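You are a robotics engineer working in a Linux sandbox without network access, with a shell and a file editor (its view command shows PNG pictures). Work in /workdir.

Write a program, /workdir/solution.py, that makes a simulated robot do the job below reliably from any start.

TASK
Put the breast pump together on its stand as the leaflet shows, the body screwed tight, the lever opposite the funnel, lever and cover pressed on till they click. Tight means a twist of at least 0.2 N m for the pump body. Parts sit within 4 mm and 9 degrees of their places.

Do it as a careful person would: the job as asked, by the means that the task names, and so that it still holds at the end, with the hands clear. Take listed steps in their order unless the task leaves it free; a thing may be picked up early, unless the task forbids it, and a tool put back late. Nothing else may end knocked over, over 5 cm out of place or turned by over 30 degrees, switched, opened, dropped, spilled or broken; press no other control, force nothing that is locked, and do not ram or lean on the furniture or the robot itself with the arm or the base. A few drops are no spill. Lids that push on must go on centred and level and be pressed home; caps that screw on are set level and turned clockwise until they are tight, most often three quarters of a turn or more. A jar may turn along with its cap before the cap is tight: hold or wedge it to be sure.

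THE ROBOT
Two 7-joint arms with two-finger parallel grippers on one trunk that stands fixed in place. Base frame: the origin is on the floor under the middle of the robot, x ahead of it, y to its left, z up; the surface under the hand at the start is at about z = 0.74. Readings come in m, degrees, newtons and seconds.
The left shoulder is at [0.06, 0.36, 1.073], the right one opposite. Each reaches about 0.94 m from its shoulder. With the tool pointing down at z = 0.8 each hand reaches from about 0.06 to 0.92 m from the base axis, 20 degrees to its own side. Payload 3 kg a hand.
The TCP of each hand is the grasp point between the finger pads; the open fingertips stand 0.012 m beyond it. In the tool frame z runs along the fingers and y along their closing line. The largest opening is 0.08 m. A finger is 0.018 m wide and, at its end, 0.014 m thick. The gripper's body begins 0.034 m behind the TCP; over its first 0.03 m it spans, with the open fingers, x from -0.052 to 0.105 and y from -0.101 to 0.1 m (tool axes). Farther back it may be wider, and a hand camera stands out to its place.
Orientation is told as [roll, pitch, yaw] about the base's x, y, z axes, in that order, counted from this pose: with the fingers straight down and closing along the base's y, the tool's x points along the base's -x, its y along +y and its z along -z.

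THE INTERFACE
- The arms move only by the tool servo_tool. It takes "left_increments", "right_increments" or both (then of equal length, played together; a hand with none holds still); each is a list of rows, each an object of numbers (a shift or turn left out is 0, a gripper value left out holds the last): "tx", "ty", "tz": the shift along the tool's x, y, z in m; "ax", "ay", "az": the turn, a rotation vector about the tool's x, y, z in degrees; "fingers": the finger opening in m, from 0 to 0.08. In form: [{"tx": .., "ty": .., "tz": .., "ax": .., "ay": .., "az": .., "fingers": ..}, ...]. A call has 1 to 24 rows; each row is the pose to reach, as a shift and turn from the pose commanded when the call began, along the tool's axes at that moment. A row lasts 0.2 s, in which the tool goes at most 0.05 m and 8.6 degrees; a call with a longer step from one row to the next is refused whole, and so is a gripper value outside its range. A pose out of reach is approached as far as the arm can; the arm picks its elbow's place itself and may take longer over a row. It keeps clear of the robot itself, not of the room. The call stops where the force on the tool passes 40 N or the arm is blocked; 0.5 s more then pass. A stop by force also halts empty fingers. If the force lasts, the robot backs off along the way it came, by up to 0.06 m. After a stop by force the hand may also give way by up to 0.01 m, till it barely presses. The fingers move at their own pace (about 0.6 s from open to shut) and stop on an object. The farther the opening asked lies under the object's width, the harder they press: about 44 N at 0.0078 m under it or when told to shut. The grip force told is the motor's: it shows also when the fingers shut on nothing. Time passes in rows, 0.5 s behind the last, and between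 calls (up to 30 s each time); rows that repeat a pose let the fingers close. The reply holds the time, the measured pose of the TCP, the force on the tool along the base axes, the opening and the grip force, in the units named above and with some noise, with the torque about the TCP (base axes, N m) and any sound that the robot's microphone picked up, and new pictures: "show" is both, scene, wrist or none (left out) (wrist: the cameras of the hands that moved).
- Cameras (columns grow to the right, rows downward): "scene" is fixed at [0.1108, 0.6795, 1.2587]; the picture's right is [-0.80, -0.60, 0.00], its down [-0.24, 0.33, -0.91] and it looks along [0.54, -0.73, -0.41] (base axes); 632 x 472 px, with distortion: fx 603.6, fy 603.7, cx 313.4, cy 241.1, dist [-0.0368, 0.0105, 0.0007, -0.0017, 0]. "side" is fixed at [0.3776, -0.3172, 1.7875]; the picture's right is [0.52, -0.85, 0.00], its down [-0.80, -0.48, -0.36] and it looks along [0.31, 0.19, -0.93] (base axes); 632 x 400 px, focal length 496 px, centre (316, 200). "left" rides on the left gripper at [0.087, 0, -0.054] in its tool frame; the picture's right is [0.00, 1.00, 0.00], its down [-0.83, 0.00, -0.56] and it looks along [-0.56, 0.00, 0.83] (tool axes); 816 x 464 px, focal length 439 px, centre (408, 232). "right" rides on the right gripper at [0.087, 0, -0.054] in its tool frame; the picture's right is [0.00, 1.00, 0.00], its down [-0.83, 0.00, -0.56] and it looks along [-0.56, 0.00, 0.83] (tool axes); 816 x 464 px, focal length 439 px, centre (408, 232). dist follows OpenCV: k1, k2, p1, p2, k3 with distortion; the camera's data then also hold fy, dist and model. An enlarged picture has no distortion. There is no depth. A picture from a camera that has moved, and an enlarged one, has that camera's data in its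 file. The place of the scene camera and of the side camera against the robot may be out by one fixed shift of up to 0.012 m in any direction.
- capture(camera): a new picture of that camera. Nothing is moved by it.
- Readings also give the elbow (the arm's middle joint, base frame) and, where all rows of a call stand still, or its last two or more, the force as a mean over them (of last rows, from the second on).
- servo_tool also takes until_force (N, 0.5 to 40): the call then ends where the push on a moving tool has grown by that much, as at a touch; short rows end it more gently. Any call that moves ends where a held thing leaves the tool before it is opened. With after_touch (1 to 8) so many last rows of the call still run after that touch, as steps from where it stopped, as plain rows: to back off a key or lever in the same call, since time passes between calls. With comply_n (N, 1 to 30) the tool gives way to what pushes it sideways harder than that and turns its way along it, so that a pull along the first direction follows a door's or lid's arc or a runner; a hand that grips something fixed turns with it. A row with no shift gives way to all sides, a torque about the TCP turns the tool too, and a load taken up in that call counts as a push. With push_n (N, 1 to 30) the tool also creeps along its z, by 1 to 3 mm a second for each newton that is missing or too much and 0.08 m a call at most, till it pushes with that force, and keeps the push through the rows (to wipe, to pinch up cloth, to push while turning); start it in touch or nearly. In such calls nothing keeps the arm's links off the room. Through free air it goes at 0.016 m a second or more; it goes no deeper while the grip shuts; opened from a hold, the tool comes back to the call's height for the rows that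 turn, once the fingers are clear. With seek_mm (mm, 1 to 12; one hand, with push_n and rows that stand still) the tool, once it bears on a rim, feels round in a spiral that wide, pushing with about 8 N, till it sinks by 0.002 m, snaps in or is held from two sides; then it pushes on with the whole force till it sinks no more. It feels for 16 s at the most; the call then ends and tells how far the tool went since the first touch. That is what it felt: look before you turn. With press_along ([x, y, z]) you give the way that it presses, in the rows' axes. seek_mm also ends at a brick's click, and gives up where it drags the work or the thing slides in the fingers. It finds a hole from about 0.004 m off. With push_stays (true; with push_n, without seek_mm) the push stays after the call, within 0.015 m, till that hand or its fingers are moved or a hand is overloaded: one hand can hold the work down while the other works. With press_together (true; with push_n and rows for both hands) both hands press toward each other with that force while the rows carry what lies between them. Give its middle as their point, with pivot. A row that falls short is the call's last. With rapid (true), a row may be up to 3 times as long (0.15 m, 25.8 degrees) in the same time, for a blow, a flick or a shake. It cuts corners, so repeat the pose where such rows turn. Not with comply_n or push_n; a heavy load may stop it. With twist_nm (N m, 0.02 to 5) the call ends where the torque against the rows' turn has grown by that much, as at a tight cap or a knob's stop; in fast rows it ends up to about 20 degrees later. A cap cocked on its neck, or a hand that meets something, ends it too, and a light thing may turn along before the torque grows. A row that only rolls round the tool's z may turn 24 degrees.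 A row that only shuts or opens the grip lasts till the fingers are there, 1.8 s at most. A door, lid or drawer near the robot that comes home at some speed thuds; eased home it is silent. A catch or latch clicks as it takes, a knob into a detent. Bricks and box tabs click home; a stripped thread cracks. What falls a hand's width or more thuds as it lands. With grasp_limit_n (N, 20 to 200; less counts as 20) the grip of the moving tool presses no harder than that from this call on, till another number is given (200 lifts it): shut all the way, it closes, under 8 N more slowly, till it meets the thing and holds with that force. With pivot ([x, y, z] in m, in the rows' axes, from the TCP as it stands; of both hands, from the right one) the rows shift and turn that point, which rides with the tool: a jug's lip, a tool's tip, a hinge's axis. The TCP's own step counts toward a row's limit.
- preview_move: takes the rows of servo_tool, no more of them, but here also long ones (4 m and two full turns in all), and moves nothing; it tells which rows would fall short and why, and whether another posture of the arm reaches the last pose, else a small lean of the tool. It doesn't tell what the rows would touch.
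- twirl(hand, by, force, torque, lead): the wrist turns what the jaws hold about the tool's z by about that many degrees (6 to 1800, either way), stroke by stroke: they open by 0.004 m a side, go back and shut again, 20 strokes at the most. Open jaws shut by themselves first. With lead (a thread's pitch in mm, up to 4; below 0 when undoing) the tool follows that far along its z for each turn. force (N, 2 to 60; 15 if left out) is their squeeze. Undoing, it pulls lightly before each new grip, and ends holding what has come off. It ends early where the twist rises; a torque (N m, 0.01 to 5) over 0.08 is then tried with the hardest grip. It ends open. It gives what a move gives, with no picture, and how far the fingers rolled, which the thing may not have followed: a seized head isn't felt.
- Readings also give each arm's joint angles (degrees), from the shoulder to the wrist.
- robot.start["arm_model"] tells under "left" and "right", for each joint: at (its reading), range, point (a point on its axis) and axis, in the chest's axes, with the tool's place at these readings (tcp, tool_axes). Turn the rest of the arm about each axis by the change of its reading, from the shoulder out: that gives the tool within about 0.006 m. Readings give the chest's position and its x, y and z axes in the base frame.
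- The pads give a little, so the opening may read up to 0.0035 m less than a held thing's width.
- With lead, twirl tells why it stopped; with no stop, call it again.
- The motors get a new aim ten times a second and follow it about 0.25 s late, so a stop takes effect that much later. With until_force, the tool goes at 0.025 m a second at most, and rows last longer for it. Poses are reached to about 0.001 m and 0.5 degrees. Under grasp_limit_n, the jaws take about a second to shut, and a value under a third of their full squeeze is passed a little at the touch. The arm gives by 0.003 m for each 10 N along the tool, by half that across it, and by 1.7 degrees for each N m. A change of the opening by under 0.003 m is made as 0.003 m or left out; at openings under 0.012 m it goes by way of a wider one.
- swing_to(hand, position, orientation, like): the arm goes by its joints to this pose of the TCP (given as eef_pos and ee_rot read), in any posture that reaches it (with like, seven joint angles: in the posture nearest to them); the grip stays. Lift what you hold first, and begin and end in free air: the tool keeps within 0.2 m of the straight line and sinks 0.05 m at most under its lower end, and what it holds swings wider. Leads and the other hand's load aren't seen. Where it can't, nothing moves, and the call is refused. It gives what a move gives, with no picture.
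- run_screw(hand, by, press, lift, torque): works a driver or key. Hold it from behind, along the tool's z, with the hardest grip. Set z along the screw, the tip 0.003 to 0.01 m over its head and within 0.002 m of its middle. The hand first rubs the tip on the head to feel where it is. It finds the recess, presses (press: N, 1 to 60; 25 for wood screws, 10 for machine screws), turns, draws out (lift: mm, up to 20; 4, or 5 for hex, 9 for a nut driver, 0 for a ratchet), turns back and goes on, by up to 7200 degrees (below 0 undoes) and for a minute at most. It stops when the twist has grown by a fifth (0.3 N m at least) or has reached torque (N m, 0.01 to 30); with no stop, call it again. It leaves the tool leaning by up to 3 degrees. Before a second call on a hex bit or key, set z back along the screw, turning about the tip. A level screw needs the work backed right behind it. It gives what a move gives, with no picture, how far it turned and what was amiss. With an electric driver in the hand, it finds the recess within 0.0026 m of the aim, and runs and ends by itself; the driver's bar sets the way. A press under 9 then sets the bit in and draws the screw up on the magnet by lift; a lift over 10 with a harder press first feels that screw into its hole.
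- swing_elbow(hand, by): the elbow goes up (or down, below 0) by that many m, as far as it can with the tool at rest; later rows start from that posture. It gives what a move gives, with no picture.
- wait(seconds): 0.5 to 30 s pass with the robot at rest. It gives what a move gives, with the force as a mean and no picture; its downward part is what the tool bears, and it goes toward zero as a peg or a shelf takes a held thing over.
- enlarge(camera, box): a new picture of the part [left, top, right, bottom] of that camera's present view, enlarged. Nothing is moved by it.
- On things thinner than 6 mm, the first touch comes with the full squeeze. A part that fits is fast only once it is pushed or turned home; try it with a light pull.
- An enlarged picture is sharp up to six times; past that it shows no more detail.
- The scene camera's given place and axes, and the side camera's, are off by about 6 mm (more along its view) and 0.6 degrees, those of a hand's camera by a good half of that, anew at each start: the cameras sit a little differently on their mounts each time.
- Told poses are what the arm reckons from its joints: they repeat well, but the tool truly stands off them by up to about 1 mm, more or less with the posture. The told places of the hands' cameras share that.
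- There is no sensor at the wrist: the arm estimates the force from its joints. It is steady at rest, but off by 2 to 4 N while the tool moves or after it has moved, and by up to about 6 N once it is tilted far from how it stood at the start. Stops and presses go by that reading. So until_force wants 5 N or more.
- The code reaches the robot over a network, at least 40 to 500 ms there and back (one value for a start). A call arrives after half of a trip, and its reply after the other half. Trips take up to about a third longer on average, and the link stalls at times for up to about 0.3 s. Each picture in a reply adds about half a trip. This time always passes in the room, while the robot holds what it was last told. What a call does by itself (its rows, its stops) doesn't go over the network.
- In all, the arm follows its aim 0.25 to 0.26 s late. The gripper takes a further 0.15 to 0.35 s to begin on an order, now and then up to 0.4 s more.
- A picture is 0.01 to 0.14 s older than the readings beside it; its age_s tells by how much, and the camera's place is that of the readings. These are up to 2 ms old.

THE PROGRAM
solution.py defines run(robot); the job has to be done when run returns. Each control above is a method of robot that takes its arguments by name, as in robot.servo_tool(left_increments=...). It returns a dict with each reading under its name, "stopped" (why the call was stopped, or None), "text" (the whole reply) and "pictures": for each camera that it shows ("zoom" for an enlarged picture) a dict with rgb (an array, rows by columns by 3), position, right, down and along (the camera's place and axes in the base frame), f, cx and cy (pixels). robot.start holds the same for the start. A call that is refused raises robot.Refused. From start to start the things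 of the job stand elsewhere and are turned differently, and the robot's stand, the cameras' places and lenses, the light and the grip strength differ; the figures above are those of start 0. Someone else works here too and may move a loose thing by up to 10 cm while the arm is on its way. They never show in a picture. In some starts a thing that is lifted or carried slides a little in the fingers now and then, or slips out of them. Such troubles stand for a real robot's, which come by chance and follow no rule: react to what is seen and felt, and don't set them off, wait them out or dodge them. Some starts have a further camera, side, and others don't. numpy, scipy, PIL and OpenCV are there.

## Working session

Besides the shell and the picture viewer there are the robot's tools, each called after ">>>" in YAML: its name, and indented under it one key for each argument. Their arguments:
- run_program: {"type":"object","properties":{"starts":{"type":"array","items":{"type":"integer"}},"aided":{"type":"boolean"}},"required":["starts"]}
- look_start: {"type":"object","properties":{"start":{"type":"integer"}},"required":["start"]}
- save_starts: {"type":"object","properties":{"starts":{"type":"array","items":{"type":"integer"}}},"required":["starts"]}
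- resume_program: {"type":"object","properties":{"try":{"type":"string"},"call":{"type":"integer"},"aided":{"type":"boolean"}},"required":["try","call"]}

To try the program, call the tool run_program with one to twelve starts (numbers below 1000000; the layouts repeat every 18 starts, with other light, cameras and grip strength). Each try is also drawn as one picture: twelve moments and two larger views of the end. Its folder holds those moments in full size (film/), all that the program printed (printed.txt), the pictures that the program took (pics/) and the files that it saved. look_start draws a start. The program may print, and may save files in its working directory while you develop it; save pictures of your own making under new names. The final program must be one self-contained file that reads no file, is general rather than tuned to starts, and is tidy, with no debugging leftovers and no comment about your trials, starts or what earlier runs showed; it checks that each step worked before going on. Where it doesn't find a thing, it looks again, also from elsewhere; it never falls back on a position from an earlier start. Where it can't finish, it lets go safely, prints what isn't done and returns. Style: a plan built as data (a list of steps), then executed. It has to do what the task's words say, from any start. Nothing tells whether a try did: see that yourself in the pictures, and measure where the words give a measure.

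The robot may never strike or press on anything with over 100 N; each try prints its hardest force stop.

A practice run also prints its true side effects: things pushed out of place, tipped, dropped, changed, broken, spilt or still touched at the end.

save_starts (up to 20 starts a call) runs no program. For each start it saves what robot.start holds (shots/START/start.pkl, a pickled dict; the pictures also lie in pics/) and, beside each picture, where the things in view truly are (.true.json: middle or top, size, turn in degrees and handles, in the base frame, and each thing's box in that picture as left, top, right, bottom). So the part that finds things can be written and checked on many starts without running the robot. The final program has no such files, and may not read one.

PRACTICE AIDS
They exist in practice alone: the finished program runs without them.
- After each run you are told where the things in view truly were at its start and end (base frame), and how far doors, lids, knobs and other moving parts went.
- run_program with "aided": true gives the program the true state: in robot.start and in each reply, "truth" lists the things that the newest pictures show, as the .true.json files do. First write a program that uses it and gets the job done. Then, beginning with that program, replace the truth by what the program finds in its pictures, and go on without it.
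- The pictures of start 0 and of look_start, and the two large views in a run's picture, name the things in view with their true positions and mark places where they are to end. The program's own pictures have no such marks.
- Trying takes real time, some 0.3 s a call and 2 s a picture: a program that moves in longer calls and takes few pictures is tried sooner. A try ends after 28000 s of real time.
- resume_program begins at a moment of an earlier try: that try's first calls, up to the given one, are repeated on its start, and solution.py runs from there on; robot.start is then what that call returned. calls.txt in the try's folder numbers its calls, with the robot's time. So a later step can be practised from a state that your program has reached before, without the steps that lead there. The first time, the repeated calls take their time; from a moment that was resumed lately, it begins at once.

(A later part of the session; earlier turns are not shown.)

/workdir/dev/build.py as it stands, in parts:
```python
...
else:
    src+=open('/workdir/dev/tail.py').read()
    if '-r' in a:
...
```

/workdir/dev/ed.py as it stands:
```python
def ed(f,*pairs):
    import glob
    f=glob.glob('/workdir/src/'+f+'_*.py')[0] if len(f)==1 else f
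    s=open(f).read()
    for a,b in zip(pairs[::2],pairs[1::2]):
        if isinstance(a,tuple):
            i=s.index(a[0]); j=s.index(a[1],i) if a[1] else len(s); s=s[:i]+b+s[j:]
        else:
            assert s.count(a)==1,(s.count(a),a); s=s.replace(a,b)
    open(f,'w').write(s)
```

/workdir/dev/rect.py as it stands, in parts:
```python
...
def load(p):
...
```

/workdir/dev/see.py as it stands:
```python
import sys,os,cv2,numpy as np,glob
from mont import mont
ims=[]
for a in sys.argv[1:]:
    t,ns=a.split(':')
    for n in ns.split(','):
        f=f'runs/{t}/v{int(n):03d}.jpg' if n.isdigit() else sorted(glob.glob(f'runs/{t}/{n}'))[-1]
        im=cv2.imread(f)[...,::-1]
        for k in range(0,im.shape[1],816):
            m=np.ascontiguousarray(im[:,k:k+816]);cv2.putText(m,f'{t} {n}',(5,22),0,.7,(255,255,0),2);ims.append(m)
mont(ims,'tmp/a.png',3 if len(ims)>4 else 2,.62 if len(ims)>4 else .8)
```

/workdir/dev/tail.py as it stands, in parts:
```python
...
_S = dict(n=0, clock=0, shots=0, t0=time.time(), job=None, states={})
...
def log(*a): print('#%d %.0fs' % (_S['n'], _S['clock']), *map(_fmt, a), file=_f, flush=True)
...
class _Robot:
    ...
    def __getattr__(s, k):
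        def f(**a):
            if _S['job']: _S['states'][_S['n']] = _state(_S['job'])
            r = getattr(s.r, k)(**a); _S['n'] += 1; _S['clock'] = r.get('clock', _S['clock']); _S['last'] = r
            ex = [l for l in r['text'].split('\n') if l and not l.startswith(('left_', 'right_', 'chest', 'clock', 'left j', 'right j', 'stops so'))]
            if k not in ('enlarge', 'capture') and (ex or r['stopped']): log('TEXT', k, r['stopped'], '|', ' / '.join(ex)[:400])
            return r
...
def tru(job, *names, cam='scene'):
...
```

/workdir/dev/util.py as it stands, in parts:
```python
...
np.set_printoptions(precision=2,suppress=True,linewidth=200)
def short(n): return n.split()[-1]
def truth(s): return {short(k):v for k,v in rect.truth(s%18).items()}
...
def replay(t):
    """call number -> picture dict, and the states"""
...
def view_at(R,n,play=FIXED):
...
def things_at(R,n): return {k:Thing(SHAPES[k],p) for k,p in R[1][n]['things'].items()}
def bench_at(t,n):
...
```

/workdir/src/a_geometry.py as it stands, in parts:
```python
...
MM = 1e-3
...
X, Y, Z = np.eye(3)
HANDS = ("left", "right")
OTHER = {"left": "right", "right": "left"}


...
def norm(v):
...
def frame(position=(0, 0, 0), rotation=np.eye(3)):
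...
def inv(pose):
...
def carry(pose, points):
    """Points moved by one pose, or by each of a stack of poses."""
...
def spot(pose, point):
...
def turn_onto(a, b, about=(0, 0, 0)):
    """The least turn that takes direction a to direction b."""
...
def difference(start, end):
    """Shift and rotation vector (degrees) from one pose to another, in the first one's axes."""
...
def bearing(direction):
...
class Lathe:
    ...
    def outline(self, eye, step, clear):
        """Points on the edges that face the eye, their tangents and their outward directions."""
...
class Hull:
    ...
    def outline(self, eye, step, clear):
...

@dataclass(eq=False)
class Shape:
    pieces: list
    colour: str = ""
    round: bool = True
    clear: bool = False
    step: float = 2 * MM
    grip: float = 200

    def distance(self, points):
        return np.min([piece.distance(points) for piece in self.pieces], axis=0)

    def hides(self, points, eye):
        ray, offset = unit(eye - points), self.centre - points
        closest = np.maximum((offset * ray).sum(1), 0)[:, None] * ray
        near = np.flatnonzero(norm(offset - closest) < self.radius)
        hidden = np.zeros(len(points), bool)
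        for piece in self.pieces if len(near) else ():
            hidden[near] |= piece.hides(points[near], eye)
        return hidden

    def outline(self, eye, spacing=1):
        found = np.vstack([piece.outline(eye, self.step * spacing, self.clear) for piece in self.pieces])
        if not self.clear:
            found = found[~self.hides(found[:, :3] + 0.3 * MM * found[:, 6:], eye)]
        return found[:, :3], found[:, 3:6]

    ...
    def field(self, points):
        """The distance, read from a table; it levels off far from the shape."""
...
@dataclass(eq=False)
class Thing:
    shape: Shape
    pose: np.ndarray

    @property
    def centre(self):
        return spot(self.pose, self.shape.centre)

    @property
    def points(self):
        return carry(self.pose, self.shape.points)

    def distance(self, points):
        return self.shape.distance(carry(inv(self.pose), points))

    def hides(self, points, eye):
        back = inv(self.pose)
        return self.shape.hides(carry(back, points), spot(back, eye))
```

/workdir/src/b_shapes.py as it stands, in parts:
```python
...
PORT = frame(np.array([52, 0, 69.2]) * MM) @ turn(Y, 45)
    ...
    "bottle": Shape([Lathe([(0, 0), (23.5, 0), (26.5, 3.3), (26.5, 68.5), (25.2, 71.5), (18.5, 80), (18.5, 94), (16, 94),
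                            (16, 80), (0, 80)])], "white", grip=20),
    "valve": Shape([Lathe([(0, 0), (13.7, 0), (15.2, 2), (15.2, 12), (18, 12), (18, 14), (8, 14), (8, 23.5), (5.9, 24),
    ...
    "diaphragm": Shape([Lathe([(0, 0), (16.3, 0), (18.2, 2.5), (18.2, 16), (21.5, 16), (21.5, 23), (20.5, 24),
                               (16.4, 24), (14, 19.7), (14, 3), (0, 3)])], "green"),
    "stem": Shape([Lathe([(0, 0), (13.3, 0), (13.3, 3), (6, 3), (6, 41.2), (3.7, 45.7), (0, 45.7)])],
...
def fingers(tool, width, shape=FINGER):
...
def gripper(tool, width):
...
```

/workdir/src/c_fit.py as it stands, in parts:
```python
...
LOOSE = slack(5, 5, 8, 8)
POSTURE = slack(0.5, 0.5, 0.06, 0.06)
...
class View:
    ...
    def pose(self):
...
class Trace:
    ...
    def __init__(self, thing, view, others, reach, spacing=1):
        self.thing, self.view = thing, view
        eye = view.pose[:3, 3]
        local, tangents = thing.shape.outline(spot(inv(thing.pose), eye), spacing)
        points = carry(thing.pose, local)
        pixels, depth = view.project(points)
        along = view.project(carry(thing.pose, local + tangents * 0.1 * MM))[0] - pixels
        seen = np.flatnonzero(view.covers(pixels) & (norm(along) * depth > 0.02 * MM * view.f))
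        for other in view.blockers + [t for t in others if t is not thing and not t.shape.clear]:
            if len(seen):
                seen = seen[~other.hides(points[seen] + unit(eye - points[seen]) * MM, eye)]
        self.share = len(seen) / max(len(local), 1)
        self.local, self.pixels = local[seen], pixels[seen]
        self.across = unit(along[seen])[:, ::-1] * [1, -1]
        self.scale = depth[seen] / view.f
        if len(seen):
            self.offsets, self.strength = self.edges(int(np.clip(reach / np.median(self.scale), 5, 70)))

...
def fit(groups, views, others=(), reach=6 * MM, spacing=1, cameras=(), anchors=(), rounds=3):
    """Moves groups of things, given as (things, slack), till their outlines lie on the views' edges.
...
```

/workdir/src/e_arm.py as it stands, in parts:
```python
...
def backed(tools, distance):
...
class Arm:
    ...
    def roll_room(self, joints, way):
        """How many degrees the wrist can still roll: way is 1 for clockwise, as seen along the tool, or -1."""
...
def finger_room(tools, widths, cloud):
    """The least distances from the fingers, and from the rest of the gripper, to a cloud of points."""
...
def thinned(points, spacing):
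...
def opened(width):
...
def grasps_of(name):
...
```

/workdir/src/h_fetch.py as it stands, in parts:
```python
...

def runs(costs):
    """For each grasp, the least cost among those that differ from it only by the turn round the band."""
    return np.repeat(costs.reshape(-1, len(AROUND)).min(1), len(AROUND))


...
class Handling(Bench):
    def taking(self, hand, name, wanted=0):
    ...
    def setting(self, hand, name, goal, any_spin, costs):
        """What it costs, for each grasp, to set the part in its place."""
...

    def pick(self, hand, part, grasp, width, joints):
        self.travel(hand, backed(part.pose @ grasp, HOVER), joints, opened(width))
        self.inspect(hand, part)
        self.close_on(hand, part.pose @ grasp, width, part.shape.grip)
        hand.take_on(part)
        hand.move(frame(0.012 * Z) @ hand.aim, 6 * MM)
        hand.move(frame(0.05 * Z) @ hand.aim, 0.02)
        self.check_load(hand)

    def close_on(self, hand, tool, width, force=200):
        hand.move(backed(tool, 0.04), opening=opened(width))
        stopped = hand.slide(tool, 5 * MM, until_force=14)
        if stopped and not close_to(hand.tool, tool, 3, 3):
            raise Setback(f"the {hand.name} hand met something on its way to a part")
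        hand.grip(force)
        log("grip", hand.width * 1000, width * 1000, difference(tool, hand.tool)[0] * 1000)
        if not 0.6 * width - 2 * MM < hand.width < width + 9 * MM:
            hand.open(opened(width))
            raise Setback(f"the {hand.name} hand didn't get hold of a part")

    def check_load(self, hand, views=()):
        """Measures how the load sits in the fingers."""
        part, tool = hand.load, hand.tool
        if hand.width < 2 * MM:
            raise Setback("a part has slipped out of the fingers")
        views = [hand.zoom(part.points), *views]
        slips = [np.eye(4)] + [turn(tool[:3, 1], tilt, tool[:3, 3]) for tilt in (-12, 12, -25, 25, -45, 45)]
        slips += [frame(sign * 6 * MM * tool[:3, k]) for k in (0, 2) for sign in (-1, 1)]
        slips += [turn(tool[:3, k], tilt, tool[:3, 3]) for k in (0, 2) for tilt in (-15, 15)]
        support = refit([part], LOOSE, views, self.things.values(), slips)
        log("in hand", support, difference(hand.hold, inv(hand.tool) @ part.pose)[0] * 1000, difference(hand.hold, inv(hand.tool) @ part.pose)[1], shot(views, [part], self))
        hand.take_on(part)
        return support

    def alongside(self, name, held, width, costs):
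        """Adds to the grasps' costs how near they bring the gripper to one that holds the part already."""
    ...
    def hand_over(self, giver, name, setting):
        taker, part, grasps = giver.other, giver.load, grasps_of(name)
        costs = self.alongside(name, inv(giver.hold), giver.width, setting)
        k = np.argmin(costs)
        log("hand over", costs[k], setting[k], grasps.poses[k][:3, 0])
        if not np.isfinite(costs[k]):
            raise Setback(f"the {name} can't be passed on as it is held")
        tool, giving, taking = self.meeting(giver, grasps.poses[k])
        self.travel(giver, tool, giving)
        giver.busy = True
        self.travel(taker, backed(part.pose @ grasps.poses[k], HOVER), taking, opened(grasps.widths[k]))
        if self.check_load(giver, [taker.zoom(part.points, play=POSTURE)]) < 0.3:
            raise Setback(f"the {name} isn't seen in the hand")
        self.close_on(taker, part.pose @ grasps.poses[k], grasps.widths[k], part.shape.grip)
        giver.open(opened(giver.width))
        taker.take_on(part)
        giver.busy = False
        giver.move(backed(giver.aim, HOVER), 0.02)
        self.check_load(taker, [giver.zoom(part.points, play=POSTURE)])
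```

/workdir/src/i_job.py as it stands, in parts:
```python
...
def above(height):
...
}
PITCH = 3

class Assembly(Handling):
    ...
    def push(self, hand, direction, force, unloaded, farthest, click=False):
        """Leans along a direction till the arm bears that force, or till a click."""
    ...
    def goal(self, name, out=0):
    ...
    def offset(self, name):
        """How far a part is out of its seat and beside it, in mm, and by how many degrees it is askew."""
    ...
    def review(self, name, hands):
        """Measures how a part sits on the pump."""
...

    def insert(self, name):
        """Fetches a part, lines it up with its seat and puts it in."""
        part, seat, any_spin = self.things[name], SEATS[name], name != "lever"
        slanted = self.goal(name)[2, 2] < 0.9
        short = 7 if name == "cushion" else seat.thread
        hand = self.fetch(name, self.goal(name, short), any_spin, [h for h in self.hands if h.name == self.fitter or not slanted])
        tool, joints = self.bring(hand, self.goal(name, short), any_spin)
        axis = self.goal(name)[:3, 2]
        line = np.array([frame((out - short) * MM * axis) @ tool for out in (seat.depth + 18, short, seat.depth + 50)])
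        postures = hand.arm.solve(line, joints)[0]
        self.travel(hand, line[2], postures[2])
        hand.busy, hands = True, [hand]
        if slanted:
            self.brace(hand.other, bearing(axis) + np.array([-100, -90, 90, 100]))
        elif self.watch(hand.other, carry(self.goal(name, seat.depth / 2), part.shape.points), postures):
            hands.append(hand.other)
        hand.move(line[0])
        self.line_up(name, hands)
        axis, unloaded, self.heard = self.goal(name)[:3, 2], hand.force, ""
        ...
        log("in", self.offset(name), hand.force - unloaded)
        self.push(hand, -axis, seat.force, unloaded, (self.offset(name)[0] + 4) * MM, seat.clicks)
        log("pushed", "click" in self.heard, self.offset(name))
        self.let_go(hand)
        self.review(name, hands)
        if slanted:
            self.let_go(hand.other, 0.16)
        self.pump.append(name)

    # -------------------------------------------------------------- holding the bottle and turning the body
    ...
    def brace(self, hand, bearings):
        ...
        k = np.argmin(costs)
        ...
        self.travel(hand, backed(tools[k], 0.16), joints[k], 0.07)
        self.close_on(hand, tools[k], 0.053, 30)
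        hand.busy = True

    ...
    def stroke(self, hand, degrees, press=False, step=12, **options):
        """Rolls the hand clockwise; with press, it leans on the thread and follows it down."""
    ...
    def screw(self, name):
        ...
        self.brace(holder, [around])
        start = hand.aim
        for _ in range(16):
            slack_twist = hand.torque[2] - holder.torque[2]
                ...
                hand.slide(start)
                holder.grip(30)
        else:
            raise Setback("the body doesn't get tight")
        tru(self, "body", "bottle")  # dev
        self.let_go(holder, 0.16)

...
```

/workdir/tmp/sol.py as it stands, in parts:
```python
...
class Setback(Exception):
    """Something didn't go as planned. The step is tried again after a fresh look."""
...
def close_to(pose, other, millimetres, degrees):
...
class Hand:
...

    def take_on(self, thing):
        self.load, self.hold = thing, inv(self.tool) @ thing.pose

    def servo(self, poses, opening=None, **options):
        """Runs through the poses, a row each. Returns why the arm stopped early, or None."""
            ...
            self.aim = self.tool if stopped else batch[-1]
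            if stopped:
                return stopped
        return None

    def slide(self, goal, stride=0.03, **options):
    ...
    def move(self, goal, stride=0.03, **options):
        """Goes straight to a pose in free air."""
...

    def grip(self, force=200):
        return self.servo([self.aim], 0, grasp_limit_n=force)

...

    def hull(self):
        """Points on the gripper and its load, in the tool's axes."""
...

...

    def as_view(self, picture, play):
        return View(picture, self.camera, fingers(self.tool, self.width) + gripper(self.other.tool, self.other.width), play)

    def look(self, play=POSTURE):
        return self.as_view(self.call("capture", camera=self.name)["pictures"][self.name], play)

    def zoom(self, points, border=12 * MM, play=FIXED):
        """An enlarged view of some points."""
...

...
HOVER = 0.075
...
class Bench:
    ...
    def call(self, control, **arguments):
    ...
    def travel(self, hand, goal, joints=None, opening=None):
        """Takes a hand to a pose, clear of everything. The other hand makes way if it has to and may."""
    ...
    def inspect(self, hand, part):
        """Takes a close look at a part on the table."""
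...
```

```bash
cd /workdir && cat > dev/lg.sh <<'EOF'
#!/bin/bash
# lg.sh try [from-pattern] [width]
sed -n "/${2:-STEP}/,\$p" /workdir/runs/$1/log.txt | grep -v '^  \|^$' | cut -c1-${3:-170}
EOF
chmod +x dev/lg.sh; dev/lg.sh 014_start0; dev/lg.sh 014_start6 'STEP insert bottle'
```

```text
#24 27s STEP set_out stand
#24 27s spot [0.44 -0.04 0.74] [0.57 -0.15 0.76]
#24 27s fetch stand left 0.507 False 0.064 [-0 0 38.5] [0 -0 -1] (0.241 0.343)
#28 49s inspect 0.705 [569.7 -150.7 764.4] v028.jpg
#31 54s grip 63.9 64 [0 -0.37 0.17]
#34 56s in hand 0.726 [-0.45 -0.22 0.16] [-0.73 -0.49 0] v034.jpg
#35 58s TEXT servo_tool stopped in row 6 (left hand): the held thing left the tool; the commanded pose is now the measured one | stopped in row 6 (left hand): the held th
#35 58s Traceback (most recent call last):
<run_path>.Setback: the left arm was stopped: stopped in row 6 (left hand): the held thing left the tool; the commanded pose is now the measured one
#35 58s END real 68.9 cpu 16.7
#43 67s STEP insert bottle
#43 67s fetch bottle left 0.259 False 0.037 [-0 0 92] [0 -0 -1] (0.126 0.233)
#46 70s inspect 0.726 [546.8 52.5 786.6] v046.jpg
#49 76s grip 34.8 37 [-0.09 0.83 -0.26]
#52 78s in hand 0.583 [1.8 -4.6 -2.3] [-0.84 0.28 0] v052.jpg
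#53 80s watch right 0.379 [0.6 -0.3 1.01] [0 -20.7 119.9]
#57 84s measure [0.41 0.87 0.74 0.64] pump [0.34 0.21 0.56] 0.214 hold [-0.77 0.19 0.29] v057.jpg
#57 84s measure [0.36 0.89 0.75 0.65] pump [0.34 0.08 0.23] 0.207 hold [2.4 0.3 2.2] v057.jpg
#57 84s line up [0 -3.1 -8.4] [-2.6 -0.4 -0]
#60 86s measure [0.37 0.86 0.72 0.63] pump [-0.12 0.2 -0.14] 0.168 hold [0.94 -0.34 0.36] v060.jpg
#60 86s measure [0.37 0.9 0.72 0.63] pump [-0.13 0.2 -0.1] 0.167 hold [0.93 -0.31 0.44] v060.jpg
#60 86s line up [0.36 0.17 -0.06] [0.05 -0.22 0]
#62 90s in (-0.0664 0.371 0.353) [1.9 -0.4 -0.6]
#62 90s push -0.595 0 give 0.335 [1.9 -0.4 -0.6] 34.8
#63 91s push -0.215 2.8 give 0.0417 [2.2 -0.1 -0.2] 34.8
#64 93s push -0.684 5 give 0.223 [2 -1 -0.7] 34.8
#64 93s pushed False (-5.07 0.265 0.353)
#69 96s review bottle [0.51 0.78 0.71 0.83] (-7.06 0.606 0.184) v069.jpg
#70 96s TRUTH (stand [501 -120 763] 14 0) (bottle [501 -120 799] -67 0)
#70 96s STEP insert valve
#70 96s fetch valve left 0.548 False 0.016 [-0 0 27] [0 -0 -1] (0.175 0.273)
#73 100s inspect 0.812 [552.6 174.1 751.8] v073.jpg
#76 105s grip 14.4 16 [-0.26 0.39 -0.67]
#79 107s in hand 0.721 [0.85 -0.12 -0.08] [-0.12 0.15 0] v079.jpg
#80 110s watch right 0.266 [0.6 -0.3 1.04] [0 -20.7 119.9]
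#84 112s measure [0.68 0.74 0.74 0.64] pump [0.01 -0.04 -0.5] 0.179 hold [0.86 -0.07 -0.11] v084.jpg
#84 112s line up [-0.9 -0.1 -6.4] [-0.14 -0.3 0]
#87 114s measure [0.66 0.73 0.75 0.62] pump [0.06 -0.04 -0.42] 0.136 hold [-0.31 0.03 -0.12] v087.jpg
#87 114s line up [0.43 0.09 0.41] [0.09 -0.01 0]
#89 117s in (0.795 0.983 0.0952) [-0.2 -0.2 0.3]
#89 117s push 0.299 0 give 0.598 [-0.2 -0.2 0.3] 14.4
#90 118s push 2.94 0.903 give 1.91 [-0.8 -0.3 2.9] 14.4
#91 120s push 3.37 2 give 2.15 [-0.2 0.1 3.4] 14.4
#92 121s push 3.72 3.1 give 2.24 [-0.2 0.4 3.7] 14.4
#93 122s push 6.75 4.2 give 2.23 [-0 1.2 6.8] 14.8
#93 122s pushed False (-3.41 0.177 0.132)
#99 126s review valve [0.77 0.9 0.74 0.53] (0.0088 0.798 0.1) v099.jpg
#100 126s TRUTH (stand [501 -120 763] 14 0) (bottle [501 -120 799] -67 0) (valve [502 -121 846] 157 0)
#100 126s STEP insert body
#100 126s fetch body left 0.216 False 0.05 [0 0 69.5] [-0 -0 -1] (0.116 0.174)
#104 135s inspect 0.712 [710.3 319.4 779.4] v104.jpg
#107 140s grip 48.8 50 [-0.35 0.71 0.07]
#110 142s in hand 0.741 [0.18 -0.21 -0.03] [0.53 0.55 0.2] v110.jpg
#111 146s watch right 0.276 [0.58 -0.25 1.04] [0 -20.7 119.9]
#115 148s measure [0.67 0.85 0.66 0.69 0.63 0.51] pump [-0.1 0.14 -0.51] 0.205 hold [-0.03 -0.29 -0.34] v115.jpg
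#115 148s line up [0.4 1 -11.7] [0.18 -0.28 0]
#118 150s measure [0.67 0.86 0.65 0.4 0.68 0.45] pump [0.46 -0.1 -0.3] 0.223 hold [-0.38 0.37 -0.23] v118.jpg
#118 150s line up [-0.67 -0.11 -0.12] [-0.06 0.32 -0]
#120 153s in (6.21 0.363 0.217) [1.6 -0.8 0.2]
#120 153s push 0.201 0 give 0.796 [1.6 -0.8 0.2] 48.8
#121 154s push 4.37 0.000372 give 3.04 [0.9 -0.3 4.4] 48.8
#122 156s push 6.39 0.101 give 3.81 [0.7 0.4 6.4] 48.8
#122 156s pushed False (6.11 0.731 0.217)
#128 160s review body [0.68 1 0 0 0.77 0.23] (5.7 0.219 0.0782) v128.jpg
#129 160s TRUTH (stand [501 -120 763] 14 0) (bottle [501 -120 799] -67 0) (body [511 -105 879] -120 0)
#129 160s STEP screw body
#129 160s screw 1.74 left 225 624
#132 168s review body [0.67 0.99 0 0 0.86 0.28] (5.71 0.25 0.679) v132.jpg
#133 168s TRUTH (stand [501 -120 763] 14 0) (bottle [501 -120 799] -67 0) (body [511 -105 879] -120 0)
#136 174s grip 49.2 50 [0.24 -0.41 0.58]
#137 177s stroke 141 [1.1 -0.6 3.9] [0.05 -0.05 -0.17] [22.2 7.5 6.2 136.6 -1.3 36 110.8]
#144 188s review body [0.73 1 0 0 0.78 0.1] (4.72 0.205 0.734) v144.jpg
#145 188s TRUTH (stand [501 -120 763] 14 0) (bottle [502 -120 799] -73 0) (body [505 -138 878] 99 0)
#148 193s grip 49.2 50 [0.46 0.37 0.17]
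#149 197s stroke 182 [-0.3 0.7 4.7] [-0.09 0.13 -0.12] [31.7 7.8 -3.2 136.3 1.1 36 110.5]
#156 208s review body [0.69 1 0 0 0.81 0.27] (3.1 0.237 0.627) v156.jpg
#157 208s TRUTH (stand [501 -120 763] 14 0) (bottle [502 -119 799] -77 0) (body [500 -101 876] -83 0)
#160 213s grip 49.2 50 [0.68 -0.11 0.16]
#161 217s stroke 181 [0.1 0.5 5.6] [-0.07 0.07 -0.11] [43.3 8.3 -14.5 136.2 3.5 36.1 110.4]
#168 228s review body [0.74 1 0 0 0.8 0.11] (2 0.301 0.616) v168.jpg
#169 228s TRUTH (stand [501 -120 763] 14 0) (bottle [502 -119 799] -83 0) (body [504 -138 875] 95 0)
#172 233s grip 49.2 50 [0.66 -0.34 0.38]
#173 237s stroke 182 [0.9 -1.2 5.6] [-0.09 0.16 -0.03] [58.1 9.4 -29.2 136.2 7.9 36.2 109.7]
#180 248s review body [0.7 0.99 0 0 0.8 0.27] (0.0774 0.137 0.528) v180.jpg
#181 248s TRUTH (stand [501 -120 763] 14 0) (bottle [502 -119 799] -87 0) (body [501 -101 873] -87 0)
#184 253s grip 49.2 50 [0.51 -0.16 0.36]
#185 257s stroke 182 [0.5 -1.7 5.9] [0.26 0.03 -0.05] [74.5 12 -45.1 136.1 14.4 36.4 107.4]
#191 267s posture [61 2.7 -32.7 135.3 3 42.4 -65.2] [25.9 2.3 2.5 135.2 0.5 42.6 -63.2] ([-0 -0 0] [-0.08 0.17 0.21])
#193 269s review body [0.73 1 0 0 0.81 0.11] (-0.0269 0.443 0.456) v193.jpg
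#194 269s TRUTH (stand [501 -120 763] 14 0) (bottle [501 -120 799] -177 0) (body [502 -138 873] 92 0)
#197 275s grip 49.2 50 [-0.07 -0.2 0.18]
#197 275s brace left 225 1.5
#202 286s grip 51.1 53 [-0.6 0.2 -0.93]
#203 287s TEXT servo_tool stopped in row 4 (right hand): the torque grew by the amount asked; the commanded pose is now the measured one | stopped in row 4 (right hand): 
#203 287s tighten [0.1 0.2 3.8] 0.16 [0.07 -0.26 -0.04] [-0.14 0.04 -0.21]
#204 288s TEXT servo_tool stopped in row 4 (right hand): the torque grew by the amount asked; the commanded pose is now the measured one | stopped in row 4 (right hand): 
#204 288s tighten [0.2 0.3 6.2] -0.265 [0.17 0.06 -0.27] [-0.13 -0.08 0.09]
#205 290s TEXT servo_tool stopped in row 4 (right hand): the torque grew by the amount asked; the commanded pose is now the measured one | stopped in row 4 (right hand): 
#205 290s tighten [0.3 0.4 9] 0.125 [-0.24 0.14 -0.26] [0.08 -0.03 -0.15]
#206 291s TEXT servo_tool stopped in row 4 (right hand): the torque grew by the amount asked; the commanded pose is now the measured one | stopped in row 4 (right hand): 
#206 291s tighten [0.2 0.6 11.2] -0.18 [-0.14 0.18 -0.38] [0.33 -0.2 0.09]
#207 292s TEXT servo_tool stopped in row 4 (right hand): the torque grew by the amount asked; the commanded pose is now the measured one | stopped in row 4 (right hand): 
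#207 292s tighten [0.3 0.7 14.9] -0.43 [0.06 0.18 -0.79] [-0.03 -0.13 0.54]
#208 294s TEXT servo_tool stopped in row 5 (right hand): the torque grew by the amount asked; the commanded pose is now the measured one | stopped in row 5 (right hand): 
#208 294s tighten [0.5 0.8 20.6] 0.74 [0.01 0.03 -0.1] [0.09 -0.13 -0.25]
#209 294s TRUTH (bottle [499 -118 799] 173 0) (body [496 -136 873] 82 0)
#215 302s STEP face body
#215 302s face 2.39 left 70 -109
#216 308s stroke -162 [0.6 1 0.3] [-0.19 -0.02 -0.14] [15.6 7.9 13.3 137 -4.6 35.3 -200.3]
#222 318s review body [0.63 0.99 0 0 0.77 0.27] (-0.392 0.36 0.486) v222.jpg
#223 318s TRUTH (stand [500 -118 763] 13 0) (bottle [500 -119 799] -26 0) (body [508 -103 873] -117 0)
#226 323s grip 48.8 50 [-0.2 -0.05 0.11]
#227 324s stroke -17 [1.1 -0.9 -0.6] [-0.14 -0.11 0.03] [16.3 8.1 12.3 136.9 -3 35.3 -38.8]
#231 327s review body [0.61 0.99 0 0 0.81 0.27] (-0.252 0.284 0.661) v231.jpg
#232 327s TRUTH (stand [500 -118 763] 13 0) (bottle [499 -119 799] -9 0) (body [502 -101 873] -100 0)
#232 327s STEP insert diaphragm
#232 327s fetch diaphragm left 0.298 False 0.043 [-0 0 29] [0 -0 -1] (0.145 0.192)
#235 332s inspect 0.775 [666.3 53.7 751.7] v235.jpg
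#238 337s grip 23.7 43 [-0.3 0.7 -1.7]
#239 339s Traceback (most recent call last):
<run_path>.Setback: the left hand didn't get hold of a part
#239 339s END real 434 cpu 27.7
```

```bash
cd /workdir && cat > dev/t13.py <<'EOF'
from util import *
for t in ('010_start0','014_start6'):
    R=replay(t); S=R[1]
    hold=S[51]['hands'][0]['hold']; tool=S[55]['hands'][0].get('tool',S[55]['hands'][0]['aim'])
    vs=[view_at(R,56),view_at(R,57,POSTURE)]; th=things_at(R,55); b=th['bottle']
    for sy in (.92,.94,.96,.98,1):
        row=[]
        for sx in (.98,1,1.02,1.04,1.06):
            b.pose=tool@np.diag([sx,sy,1,1])@hold; p0=b.pose
            r=fit([([b],LOOSE)],vs,th.values(),2.5*MM); row.append('%.2f (%.1f)'%(r[b][0],norm(b.centre-spot(p0,b.shape.centre))*1000))
        print(t,sy,*row)
EOF
python3 dev/t13.py; rm tmp/a.png;  python3 dev/see.py 014_start6:52,57,film/11*
```

```text
010_start0 0.92 0.71 (1.0) 0.72 (0.9) 0.70 (1.0) 0.65 (1.2) 0.61 (1.4)
010_start0 0.94 0.67 (0.6) 0.67 (0.9) 0.66 (1.2) 0.63 (1.6) 0.61 (1.9)
010_start0 0.96 0.51 (1.1) 0.53 (1.6) 0.53 (1.8) 0.55 (2.2) 0.50 (1.9)
010_start0 0.98 0.51 (1.3) 0.50 (1.3) 0.50 (1.4) 0.49 (1.5) 0.47 (1.6)
010_start0 1 0.48 (1.7) 0.48 (1.7) 0.47 (1.8) 0.47 (1.9) 0.45 (2.1)
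014_start6 0.92 0.61 (2.1) 0.59 (2.0) 0.56 (2.2) 0.54 (2.2) 0.52 (2.0)
014_start6 0.94 0.67 (1.3) 0.68 (1.1) 0.65 (1.1) 0.58 (1.1) 0.54 (1.1)
014_start6 0.96 0.63 (1.1) 0.65 (1.3) 0.63 (1.6) 0.58 (2.0) 0.52 (1.7)
014_start6 0.98 0.48 (0.7) 0.48 (1.1) 0.45 (1.5) 0.47 (3.3) 0.43 (2.0)
014_start6 1 0.43 (1.2) 0.43 (0.8) 0.41 (0.6) 0.39 (0.9) 0.38 (1.2)
```

View /workdir/tmp/a.png

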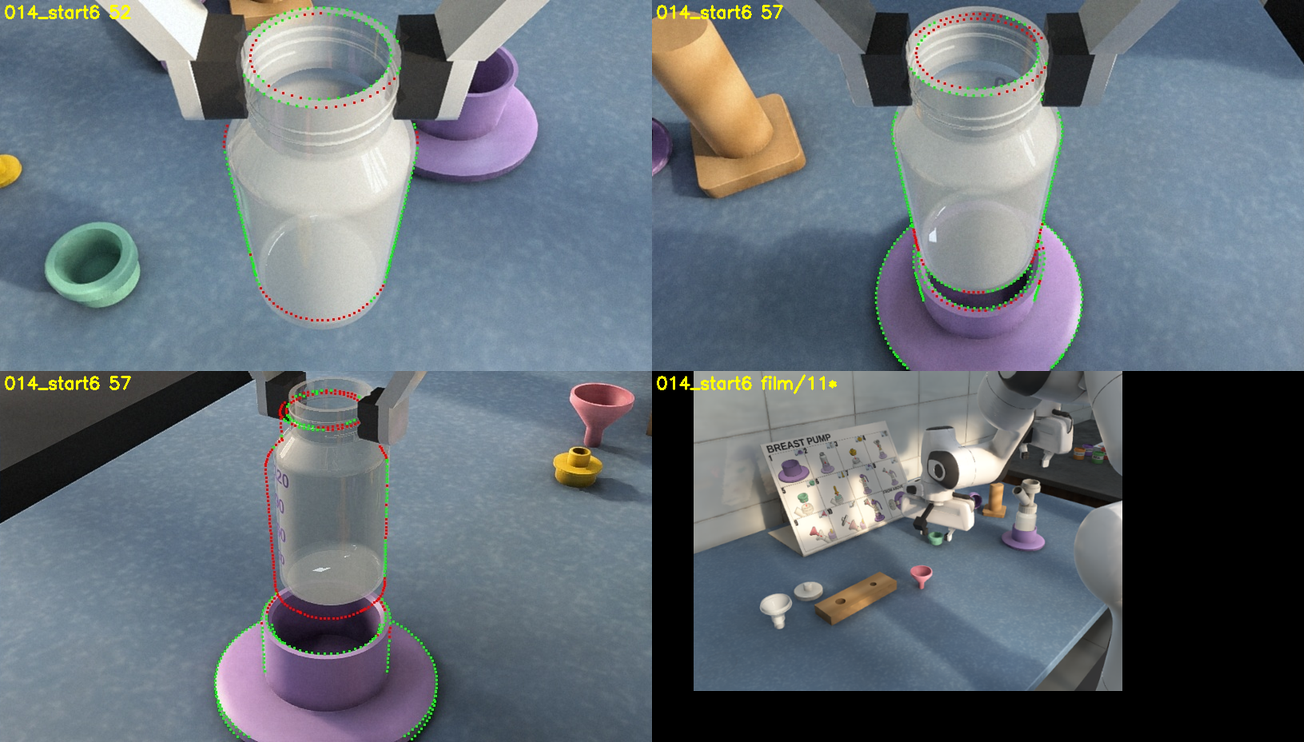

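```bash
cd /workdir/dev && python3 - <<'EOF'
from ed import ed
ed('a','    grip: float = 200\n','    soft: bool = False\n',
'''class Thing:
    shape: Shape
    pose: np.ndarray
''','''class Thing:
    """A shape in its place. `squash` is how a grip deforms it, in its own axes."""
    shape: Shape
    pose: np.ndarray
    squash: np.ndarray = field(default_factory=lambda: np.eye(4))
''','HANDS = ("left", "right")\nOTHER = {"left": "right", "right": "left"}\n','')
ed('b','"white", grip=20)','"white", soft=True)','"green")','"green", soft=True)','"pink")','"pink", soft=True)')
ed('c','''        eye = view.pose[:3, 3]
        local, tangents = thing.shape.outline(spot(inv(thing.pose), eye), spacing)
        points = carry(thing.pose, local)
''','''        eye, form = view.pose[:3, 3], thing.pose @ thing.squash
        local, tangents = thing.shape.outline(spot(inv(form), eye), spacing)
        points = carry(form, local)
''','carry(thing.pose, local + tangents','carry(form, local + tangents','= local[seen], pixels[seen]','= carry(thing.squash, local[seen]), pixels[seen]')
ed('f',('    def take_on','    def servo'),'''    def take_on(self, thing, girth=None):
        """Notes how a thing lies in the fingers. Given its width when free, also how far they squash it."""
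        self.load, self.hold = thing, inv(self.tool) @ thing.pose
        if girth and thing.shape.soft:
            thing.squash = inv(self.hold) @ np.diag([1, min((self.width + 0.5 * MM) / girth, 1), 1, 1]) @ self.hold

    def forget(self):
        if self.load:
            self.load.squash = np.eye(4)
        self.load = None

''','''            if stopped:
                return stopped
''','''            if stopped and "left the tool" in stopped:
                self.forget()
                raise Setback("a part has slipped out of the fingers")
            if stopped:
                return stopped
''',('    def grip(','    def hull'),'''    def grip(self, opening=0, force=200):
        self.servo([self.aim], opening, grasp_limit_n=force)

    def open(self, width):
        self.forget()
        self.servo([self.aim], min(width, 0.08))

''',('    def as_view','    def zoom'),'''    def as_view(self, picture, play):
        return View(picture, self.camera, fingers(self.tool, self.width) + gripper(self.other.tool, self.other.width), play)

    def look(self):
        return self.as_view(self.call("capture", camera=self.name)["pictures"][self.name], POSTURE)

''')
ed('h',('    def pick','    def check_load'),'''    def pick(self, hand, part, grasp, width, joints):
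        self.travel(hand, backed(part.pose @ grasp, HOVER), joints, opened(width))
        self.inspect(hand, part)
        self.close_on(hand, part.pose @ grasp, width, part.shape.soft)
        hand.take_on(part, width)
        hand.move(frame(0.012 * Z) @ hand.aim, 6 * MM)
        hand.move(frame(0.05 * Z) @ hand.aim, 0.02)
        self.check_load(hand)

    def close_on(self, hand, tool, width, soft=False, force=200):
        hand.move(backed(tool, 0.04), opening=opened(width))
        stopped = hand.slide(tool, 5 * MM, until_force=14)
        if stopped and not close_to(hand.tool, tool, 3, 3):
            raise Setback(f"the {hand.name} hand met something on its way to a part")
        hand.grip(soft * (width - SOFT_SQUEEZE), force)
        log("grip", hand.width * 1000, width * 1000, difference(tool, hand.tool)[0] * 1000, _S["last"][hand.name + "_grasp_force"])
        if not 0.6 * width - 2 * MM < hand.width < width + 9 * MM:
            hand.open(opened(width))
            raise Setback(f"the {hand.name} hand didn't get hold of a part")

''','grasps.widths[k], part.shape.grip)','grasps.widths[k], part.shape.soft)','taker.take_on(part)','taker.take_on(part, grasps.widths[k])',
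'def runs(costs):','SOFT_SQUEEZE = 4 * MM\n\n\ndef runs(costs):')
ed('i',('@dataclass\nclass Seat','PITCH = 3'),'''@dataclass
class Seat:
    """Where a part belongs on another, and how many mm it travels once they overlap.

    `press` tells where fingertips can press it home: the height of that face and their opening, in mm.
    """
    onto: str
    place: np.ndarray
    depth: float
    press: tuple = ()
    clicks: bool = False
    short: float = 0


SEATS = {
    "bottle": Seat("stand", above(12), 34),
    "valve": Seat("bottle", above(82), 12),
    "body": Seat("bottle", above(81), 25, short=6),
    "diaphragm": Seat("body", above(64), 16, (24, 24)),
    "stem": Seat("diaphragm", above(3), 21, (45.7, 0)),
    "lever": Seat("body", above(70), 43, (22.8, 20), clicks=True),
    "funnel": Seat("body", PORT @ above(-18), 18, (59, 40)),
    "cushion": Seat("funnel", above(14), 45, (32, 0), short=8.5),
    "cover": Seat("funnel", above(53), 6, (24, 0), clicks=True),
}
''','        short = 7 if name == "cushion" else seat.thread\n','        short = seat.short\n',
'self.push(hand, -axis, seat.force, unloaded, (self.offset(name)[0] + 4) * MM, seat.clicks)','self.push(hand, -axis, 30 if seat.press and not part.shape.soft else 6, unloaded, (self.offset(name)[0] - short + 3) * MM, seat.clicks)',
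'''        self.review(name, hands)
        if slanted:''','''        self.review(name, hands)
        if seat.press:
            self.press(hand, name)
            self.review(name, hands)
        if slanted:''','''    def insert(self''','''    def press(self, hand, name):
        """Presses a part home with the fingertips."""
        (height, opening), proud = SEATS[name].press, max(self.offset(name)[0], 0) + 4
        face = self.goal(name, height + 12 + proud)
        tool = frame(face[:3, 3], (turn_onto(hand.aim[:3, 2], -face[:3, 2]) @ hand.aim)[:3, :3])
        hand.move(backed(tool, 0.02), opening=opening * MM)
        unloaded = hand.force
        hand.slide(tool, 5 * MM, until_force=15)
        log("press from", proud)
        self.push(hand, tool[:3, 2], 30, unloaded, (proud + 6) * MM)
        hand.slide(tool, 5 * MM)
        hand.move(backed(tool, 0.06))

    def insert(self''','0.053, 30)','0.053, force=30)','holder.grip(30)','holder.grip(force=30)',
('        start = hand.aim\n        for _ in range(16)','        tru(self, "body", "bottle")'),'''        start, stops = hand.aim, 0
        for _ in range(40):
            left = min(90 - difference(start, hand.aim)[1][2], hand.arm.roll_room(hand.joints, 1))
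            if left < 15:
                holder.open(0.062)
                hand.slide(start)
                holder.grip(force=30)
                continue
            stops = stops + 1 if self.stroke(hand, left, step=3, twist_nm=0.6) else 0
            log("tighten", difference(start, hand.tool)[1], hand.torque, holder.torque)
            if stops == 3:
                break
        else:
            raise Setback("the body doesn't get tight")
''')
ed('/workdir/dev/tail.py',"r['stopped'], '|', ","")
ed('/workdir/dev/util.py',"def short(n)","HANDS=('left','right')\ndef short(n)")
EOF
cd .. && python3 dev/build.py -r 014_start6 232
```

```text
1767 lines
```

>>> resume_program:
  try: "014_start6"
  call: 232
  aided: true

```text
start 6: the program ran to its end; ended at 444 s after 92 calls; force stops 0; side effects: none; picture: runs/015_start6/film.png
truly, at the start (base frame, m): pump stand middle [0.729, 0.176, 0.763], turned 59.0 degrees; collecting bottle middle [0.546, 0.054, 0.787], turned -53.0 degrees; pump valve middle [0.552, 0.175, 0.752], turned 171.0 degrees; pump diaphragm middle [0.666, 0.055, 0.752], turned 10.0 degrees; pump stem middle [0.771, 0.004, 0.763], turned -156.0 degrees; pump funnel middle [0.653, 0.539, 0.769], turned 141.0 degrees; funnel cushion middle [0.547, 0.243, 0.762], turned -174.0 degrees; pump body middle [0.709, 0.32, 0.78], turned -76.0 degrees; pump lever middle [0.723, -0.178, 0.76], turned 54.0 degrees; funnel cover middle [0.711, 0.433, 0.752], turned -4.0 degrees; lever post middle [0.67, -0.232, 0.787], turned -63.0 degrees; funnel block middle [0.61, 0.375, 0.751], turned -90.0 degrees
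truly, at the end (base frame, m): pump stand middle [0.5, -0.118, 0.763], turned 13.0 degrees; collecting bottle middle [0.5, -0.119, 0.799], turned -10.0 degrees; pump valve middle [0.501, -0.119, 0.846], turned -146.0 degrees; pump diaphragm middle [0.5, -0.119, 0.909], turned -10.0 degrees; pump stem middle [0.5, -0.119, 0.924], turned 157.0 degrees; pump funnel middle [0.653, 0.539, 0.769], turned 141.0 degrees; funnel cushion middle [0.547, 0.243, 0.762], turned -174.0 degrees; pump body middle [0.503, -0.101, 0.873], turned -100.0 degrees; pump lever middle [0.723, -0.178, 0.76], turned 54.0 degrees; funnel cover middle [0.711, 0.433, 0.752], turned -4.0 degrees; lever post middle [0.67, -0.232, 0.787], turned -63.0 degrees
 line 1752, in run
    try: (EXPERIMENT or _run)(r)
         ~~~~~~~~~~~~~~~~~~~~^^^
  File "solution.py", line 1695, in run
    action(job, name)
    ~~~~~~^^^^^^^^^^^
  File "solution.py", line 1533, in insert
    hand = self.fetch(name, self.goal(name, short), any_spin, [h for h in self.hands if h.name == self.fitter or not slanted])
  File "solution.py", line 1256, in fetch
    raise Setback(f"no way to take the {name} to its place")
<run_path>.Setback: no way to take the lever to its place
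```

```bash
cd /workdir && dev/lg.sh 015_start6
```

```text
#233 0s STEP insert diaphragm
#233 0s fetch diaphragm left 0.298 False 0.043 [-0 0 29] [0 -0 -1] (0.145 0.192)
#237 337s inspect 0.771 [666.6 53.8 751.5] v237.jpg
#240 342s grip 39.2 43 [-0.03 0.35 -0.77] 1.9
#243 344s in hand 0.633 [0.96 0.62 0.34] [0.02 0.01 0] v243.jpg
#245 352s watch right 0.731 [0.5 -0.32 1.11] [0 -20.7 89.9]
#249 356s measure [0.63 0.95 0.54 0.89 0 0 0.41 0.1] pump [-0.3 -1.05 -0.15] 0.598 hold [0.07 -0.16 0.21] v249.jpg
#249 356s line up [0.8 -1.3 -10.6] [0.34 0.51 0]
#252 358s measure [0.65 0.95 0.56 0.86 0 0 0.47 0.1] pump [-0.19 0.02 -0.26] 0.658 hold [-0.24 0.06 0.24] v252.jpg
#252 358s line up [0.06 0.4 -0.24] [-0 -0.08 0]
#254 361s in (-0.255 0.895 0.141) [0.6 1.5 1.2]
#254 361s push 1.2 0 give 0.0164 [0.6 1.5 1.2] 41.1
#255 362s push 3.93 9.88e-05 give 1.6 [0.2 2 3.9] 42.2
#256 364s push 3.91 9.88e-05 give 2.28 [0.3 2 3.9] 42.2
#257 365s push 4.95 0.00025 give 2.97 [1.2 1 4.9] 42.2
#257 365s pushed False (-0.254 0.827 0.0331)
#263 369s review diaphragm [0.74 0.88 0.54 0.72 0 0 0.74 0.16] (-0.254 0.183 0.162) v263.jpg
#264 369s TRUTH (stand [500 -118 763] 13 0) (diaphragm [499 -119 909] -9 0) (body [502 -101 873] -100 0)
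#266 372s press from 4
#266 372s push -0.699 0 give -0.118 [0.6 0.3 -0.7] 24.1
#267 374s push -1.09 2.8 give 0.0823 [-0.1 -0.09 -1.09] 24.1
#268 375s push 2.77 3.5 give 2.38 [-0.4 0.5 2.8] 24.1
#269 377s push 8.45 3.5 give 5.38 [-1.1 1.6 8.4] 24.1
#270 378s push 13.3 3.8 give 8.08 [-1.7 3.5 13.3] 24.4
#271 380s push 18.7 3.9 give 11 [-1.8 4.2 18.7] 24.4
#272 381s push 24.8 3.9 give 14 [-4.1 5.3 24.8] 24.4
#273 382s push 28.1 3.9 give 15.7 [-3.8 6.8 28.1] 24.4
#277 385s review diaphragm [0.74 0.88 0.65 0.72 0 0 0.74 0.16] (-0.107 0.349 0.176) v277.jpg
#278 385s TRUTH (stand [500 -118 763] 13 0) (diaphragm [500 -119 909] -9 0) (body [503 -101 873] -100 0)
#278 385s STEP insert stem
#278 385s fetch stem left 1.3 False 0.012 [-0.6 0.6 37.4] [0.18 -0.18 -0.97] (0.127 0.162)
#281 389s inspect 0.794 [771.6 3.6 763.3] v281.jpg
#284 394s grip 10.7 12 [-0.46 -0.47 -0.5] 33.8
#287 397s in hand 0.81 [0.35 -0.49 -0.13] [-0.51 -0.61 0] v287.jpg
#289 406s watch right 0.404 [0.57 -0.25 1.08] [0 -20.7 119.9]
#293 409s measure [0.69 0.9 0.69 0.7 0.61 0.69 0 0 0.43 0.1] pump [0.52 -0.08 0.21] 0.434 hold [0.4 0.24 -0.59] v293.jpg
#293 409s line up [1.4 0.1 -10.7] [-1 -0.37 -0]
#296 411s measure [0.69 0.89 0.71 0.6 0.62 0.69 0 0 0.47 0.09] pump [-0.53 -0.4 0.18] 0.468 hold [-0.91 -0.76 0.55] v296.jpg
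#296 411s line up [-0.5 -0.18 -0.46] [-0.13 0.31 0]
#298 414s in (1.75 0.579 0.174) [1.2 -1.3 2.6]
#298 414s push 2.6 0 give 1.18 [1.2 -1.3 2.6] 10.7
#299 416s push 6.58 -0.000135 give 4.18 [0.1 -1.7 6.6] 10.7
#300 417s push 12.2 -0.00041 give 7.18 [-0.3 -0.7 12.2] 10.7
#301 419s push 17.6 -0.000684 give 10.2 [-1.2 0.1 17.6] 10.7
#302 420s push 22.9 0.000809 give 13.2 [-1.9 1 22.9] 10.7
#303 422s push 28 0.000265 give 15.5 [-2.3 1 28] 10.7
#303 422s pushed False (1.76 1.8 0.635)
#309 427s review stem [0.76 0.59 0.8 0.75 0.68 0.47 0 0 0 0] (1.51 0.681 0.346) v309.jpg
#310 427s TRUTH (stand [500 -118 763] 13 0) (diaphragm [500 -119 909] -10 0) (stem [501 -119 924] 157 0)
#312 431s press from 5.51
#312 431s push 1.8 0 give -0.0722 [0.6 0.1 1.8] 0
#313 432s push 1.1 3.5 give -0.574 [1.4 -0.18 1.1] 0
#314 433s push 4.17 3.9 give 2.02 [1.3 0.5 4.2] 0
#315 435s push 9.49 3.9 give 5.02 [1 0.8 9.5] 0
#316 436s push 14.9 3.91 give 8.02 [0.3 2.2 14.9] 0
#317 438s push 20.2 3.91 give 11 [-0.1 2.8 20.1] 0
#318 439s push 25.1 3.81 give 14.1 [-0.6 2.8 25.1] 0
#319 440s push 28.5 3.82 give 15.7 [-1 3.4 28.5] 0
#323 443s review stem [0.77 0.63 0.77 0.82 0.68 0.47 0 0 0.47 0.02] (1.54 0.634 0.646) v323.jpg
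#324 443s TRUTH (stand [500 -118 763] 13 0) (diaphragm [500 -119 909] -10 0) (stem [500 -119 924] 157 0)
#324 443s STEP insert lever
#324 443s fetch lever left inf False 0.051 [-0.9 0 7.6] [0.26 0 0.97] (1.03 1.08)
#324 443s Traceback (most recent call last):
<run_path>.Setback: no way to take the lever to its place
#324 443s END real 551 cpu 7.61
```

```bash
cd /workdir && cat > dev/t14.py <<'EOF'
from util import *
j=bench_at('015_start6',324); g=grasps_of('lever')
print(len(g.costs),np.isfinite(g.costs).sum())
for hand in j.hands:
    s=j.setting(hand,'lever',j.goal('lever'),False,g.seating); print(hand.name,'setting',s[np.isfinite(s)],bearing(g.poses[np.isfinite(s),:3,0]))
    J,c=j.taking(hand.other,'lever'); ks=[k for k in np.argsort(c) if np.isfinite(c[k])]
    print(len(ks))
    for k in ks[:8]:
        holder = thinned(np.vstack([thing.points for thing in gripper(g.poses[k], g.widths[k])]), 7 * MM)
        live=np.isfinite(s); r=finger_room(g.poses[live],opened(g.widths[live]),holder)
        print('%.2f'%c[k],g.widths[k],g.poses[k][:3,3]*1000,g.poses[k][:3,2],g.poses[k][:3,0],j.alongside('lever',g.poses[k],g.widths[k],s).min(),r.min(0).max()*1000)
EOF
python3 dev/t14.py
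```

```text
3720 1526
left setting [3.33 1.85 1.09 1.06 1.04 1.03 1.03 1.04 1.06 1.47 1.9  3.35 1.87 1.1  1.08 1.06 1.05 1.05 1.06 1.08 1.49 1.92] [-150. -135.  -45.  -30.  -15.   -0.   15.   30.   45.  135.  150. -150. -135.  -45.  -30.  -15.   -0.   15.   30.   45.  135.  150.]
0
right setting [1.08 1.09 1.11 1.14 1.84 3.13 2.04 1.55 1.12 1.1  1.09 1.1  1.11 1.12 1.15 1.85 3.15 2.05 1.56 1.13 1.11 1.1 ] [ 180. -165. -150. -135.  -45.  -30.   30.   45.  135.  150.  165.  180. -165. -150. -135.  -45.  -30.   30.   45.  135.  150.  165.]
0
```

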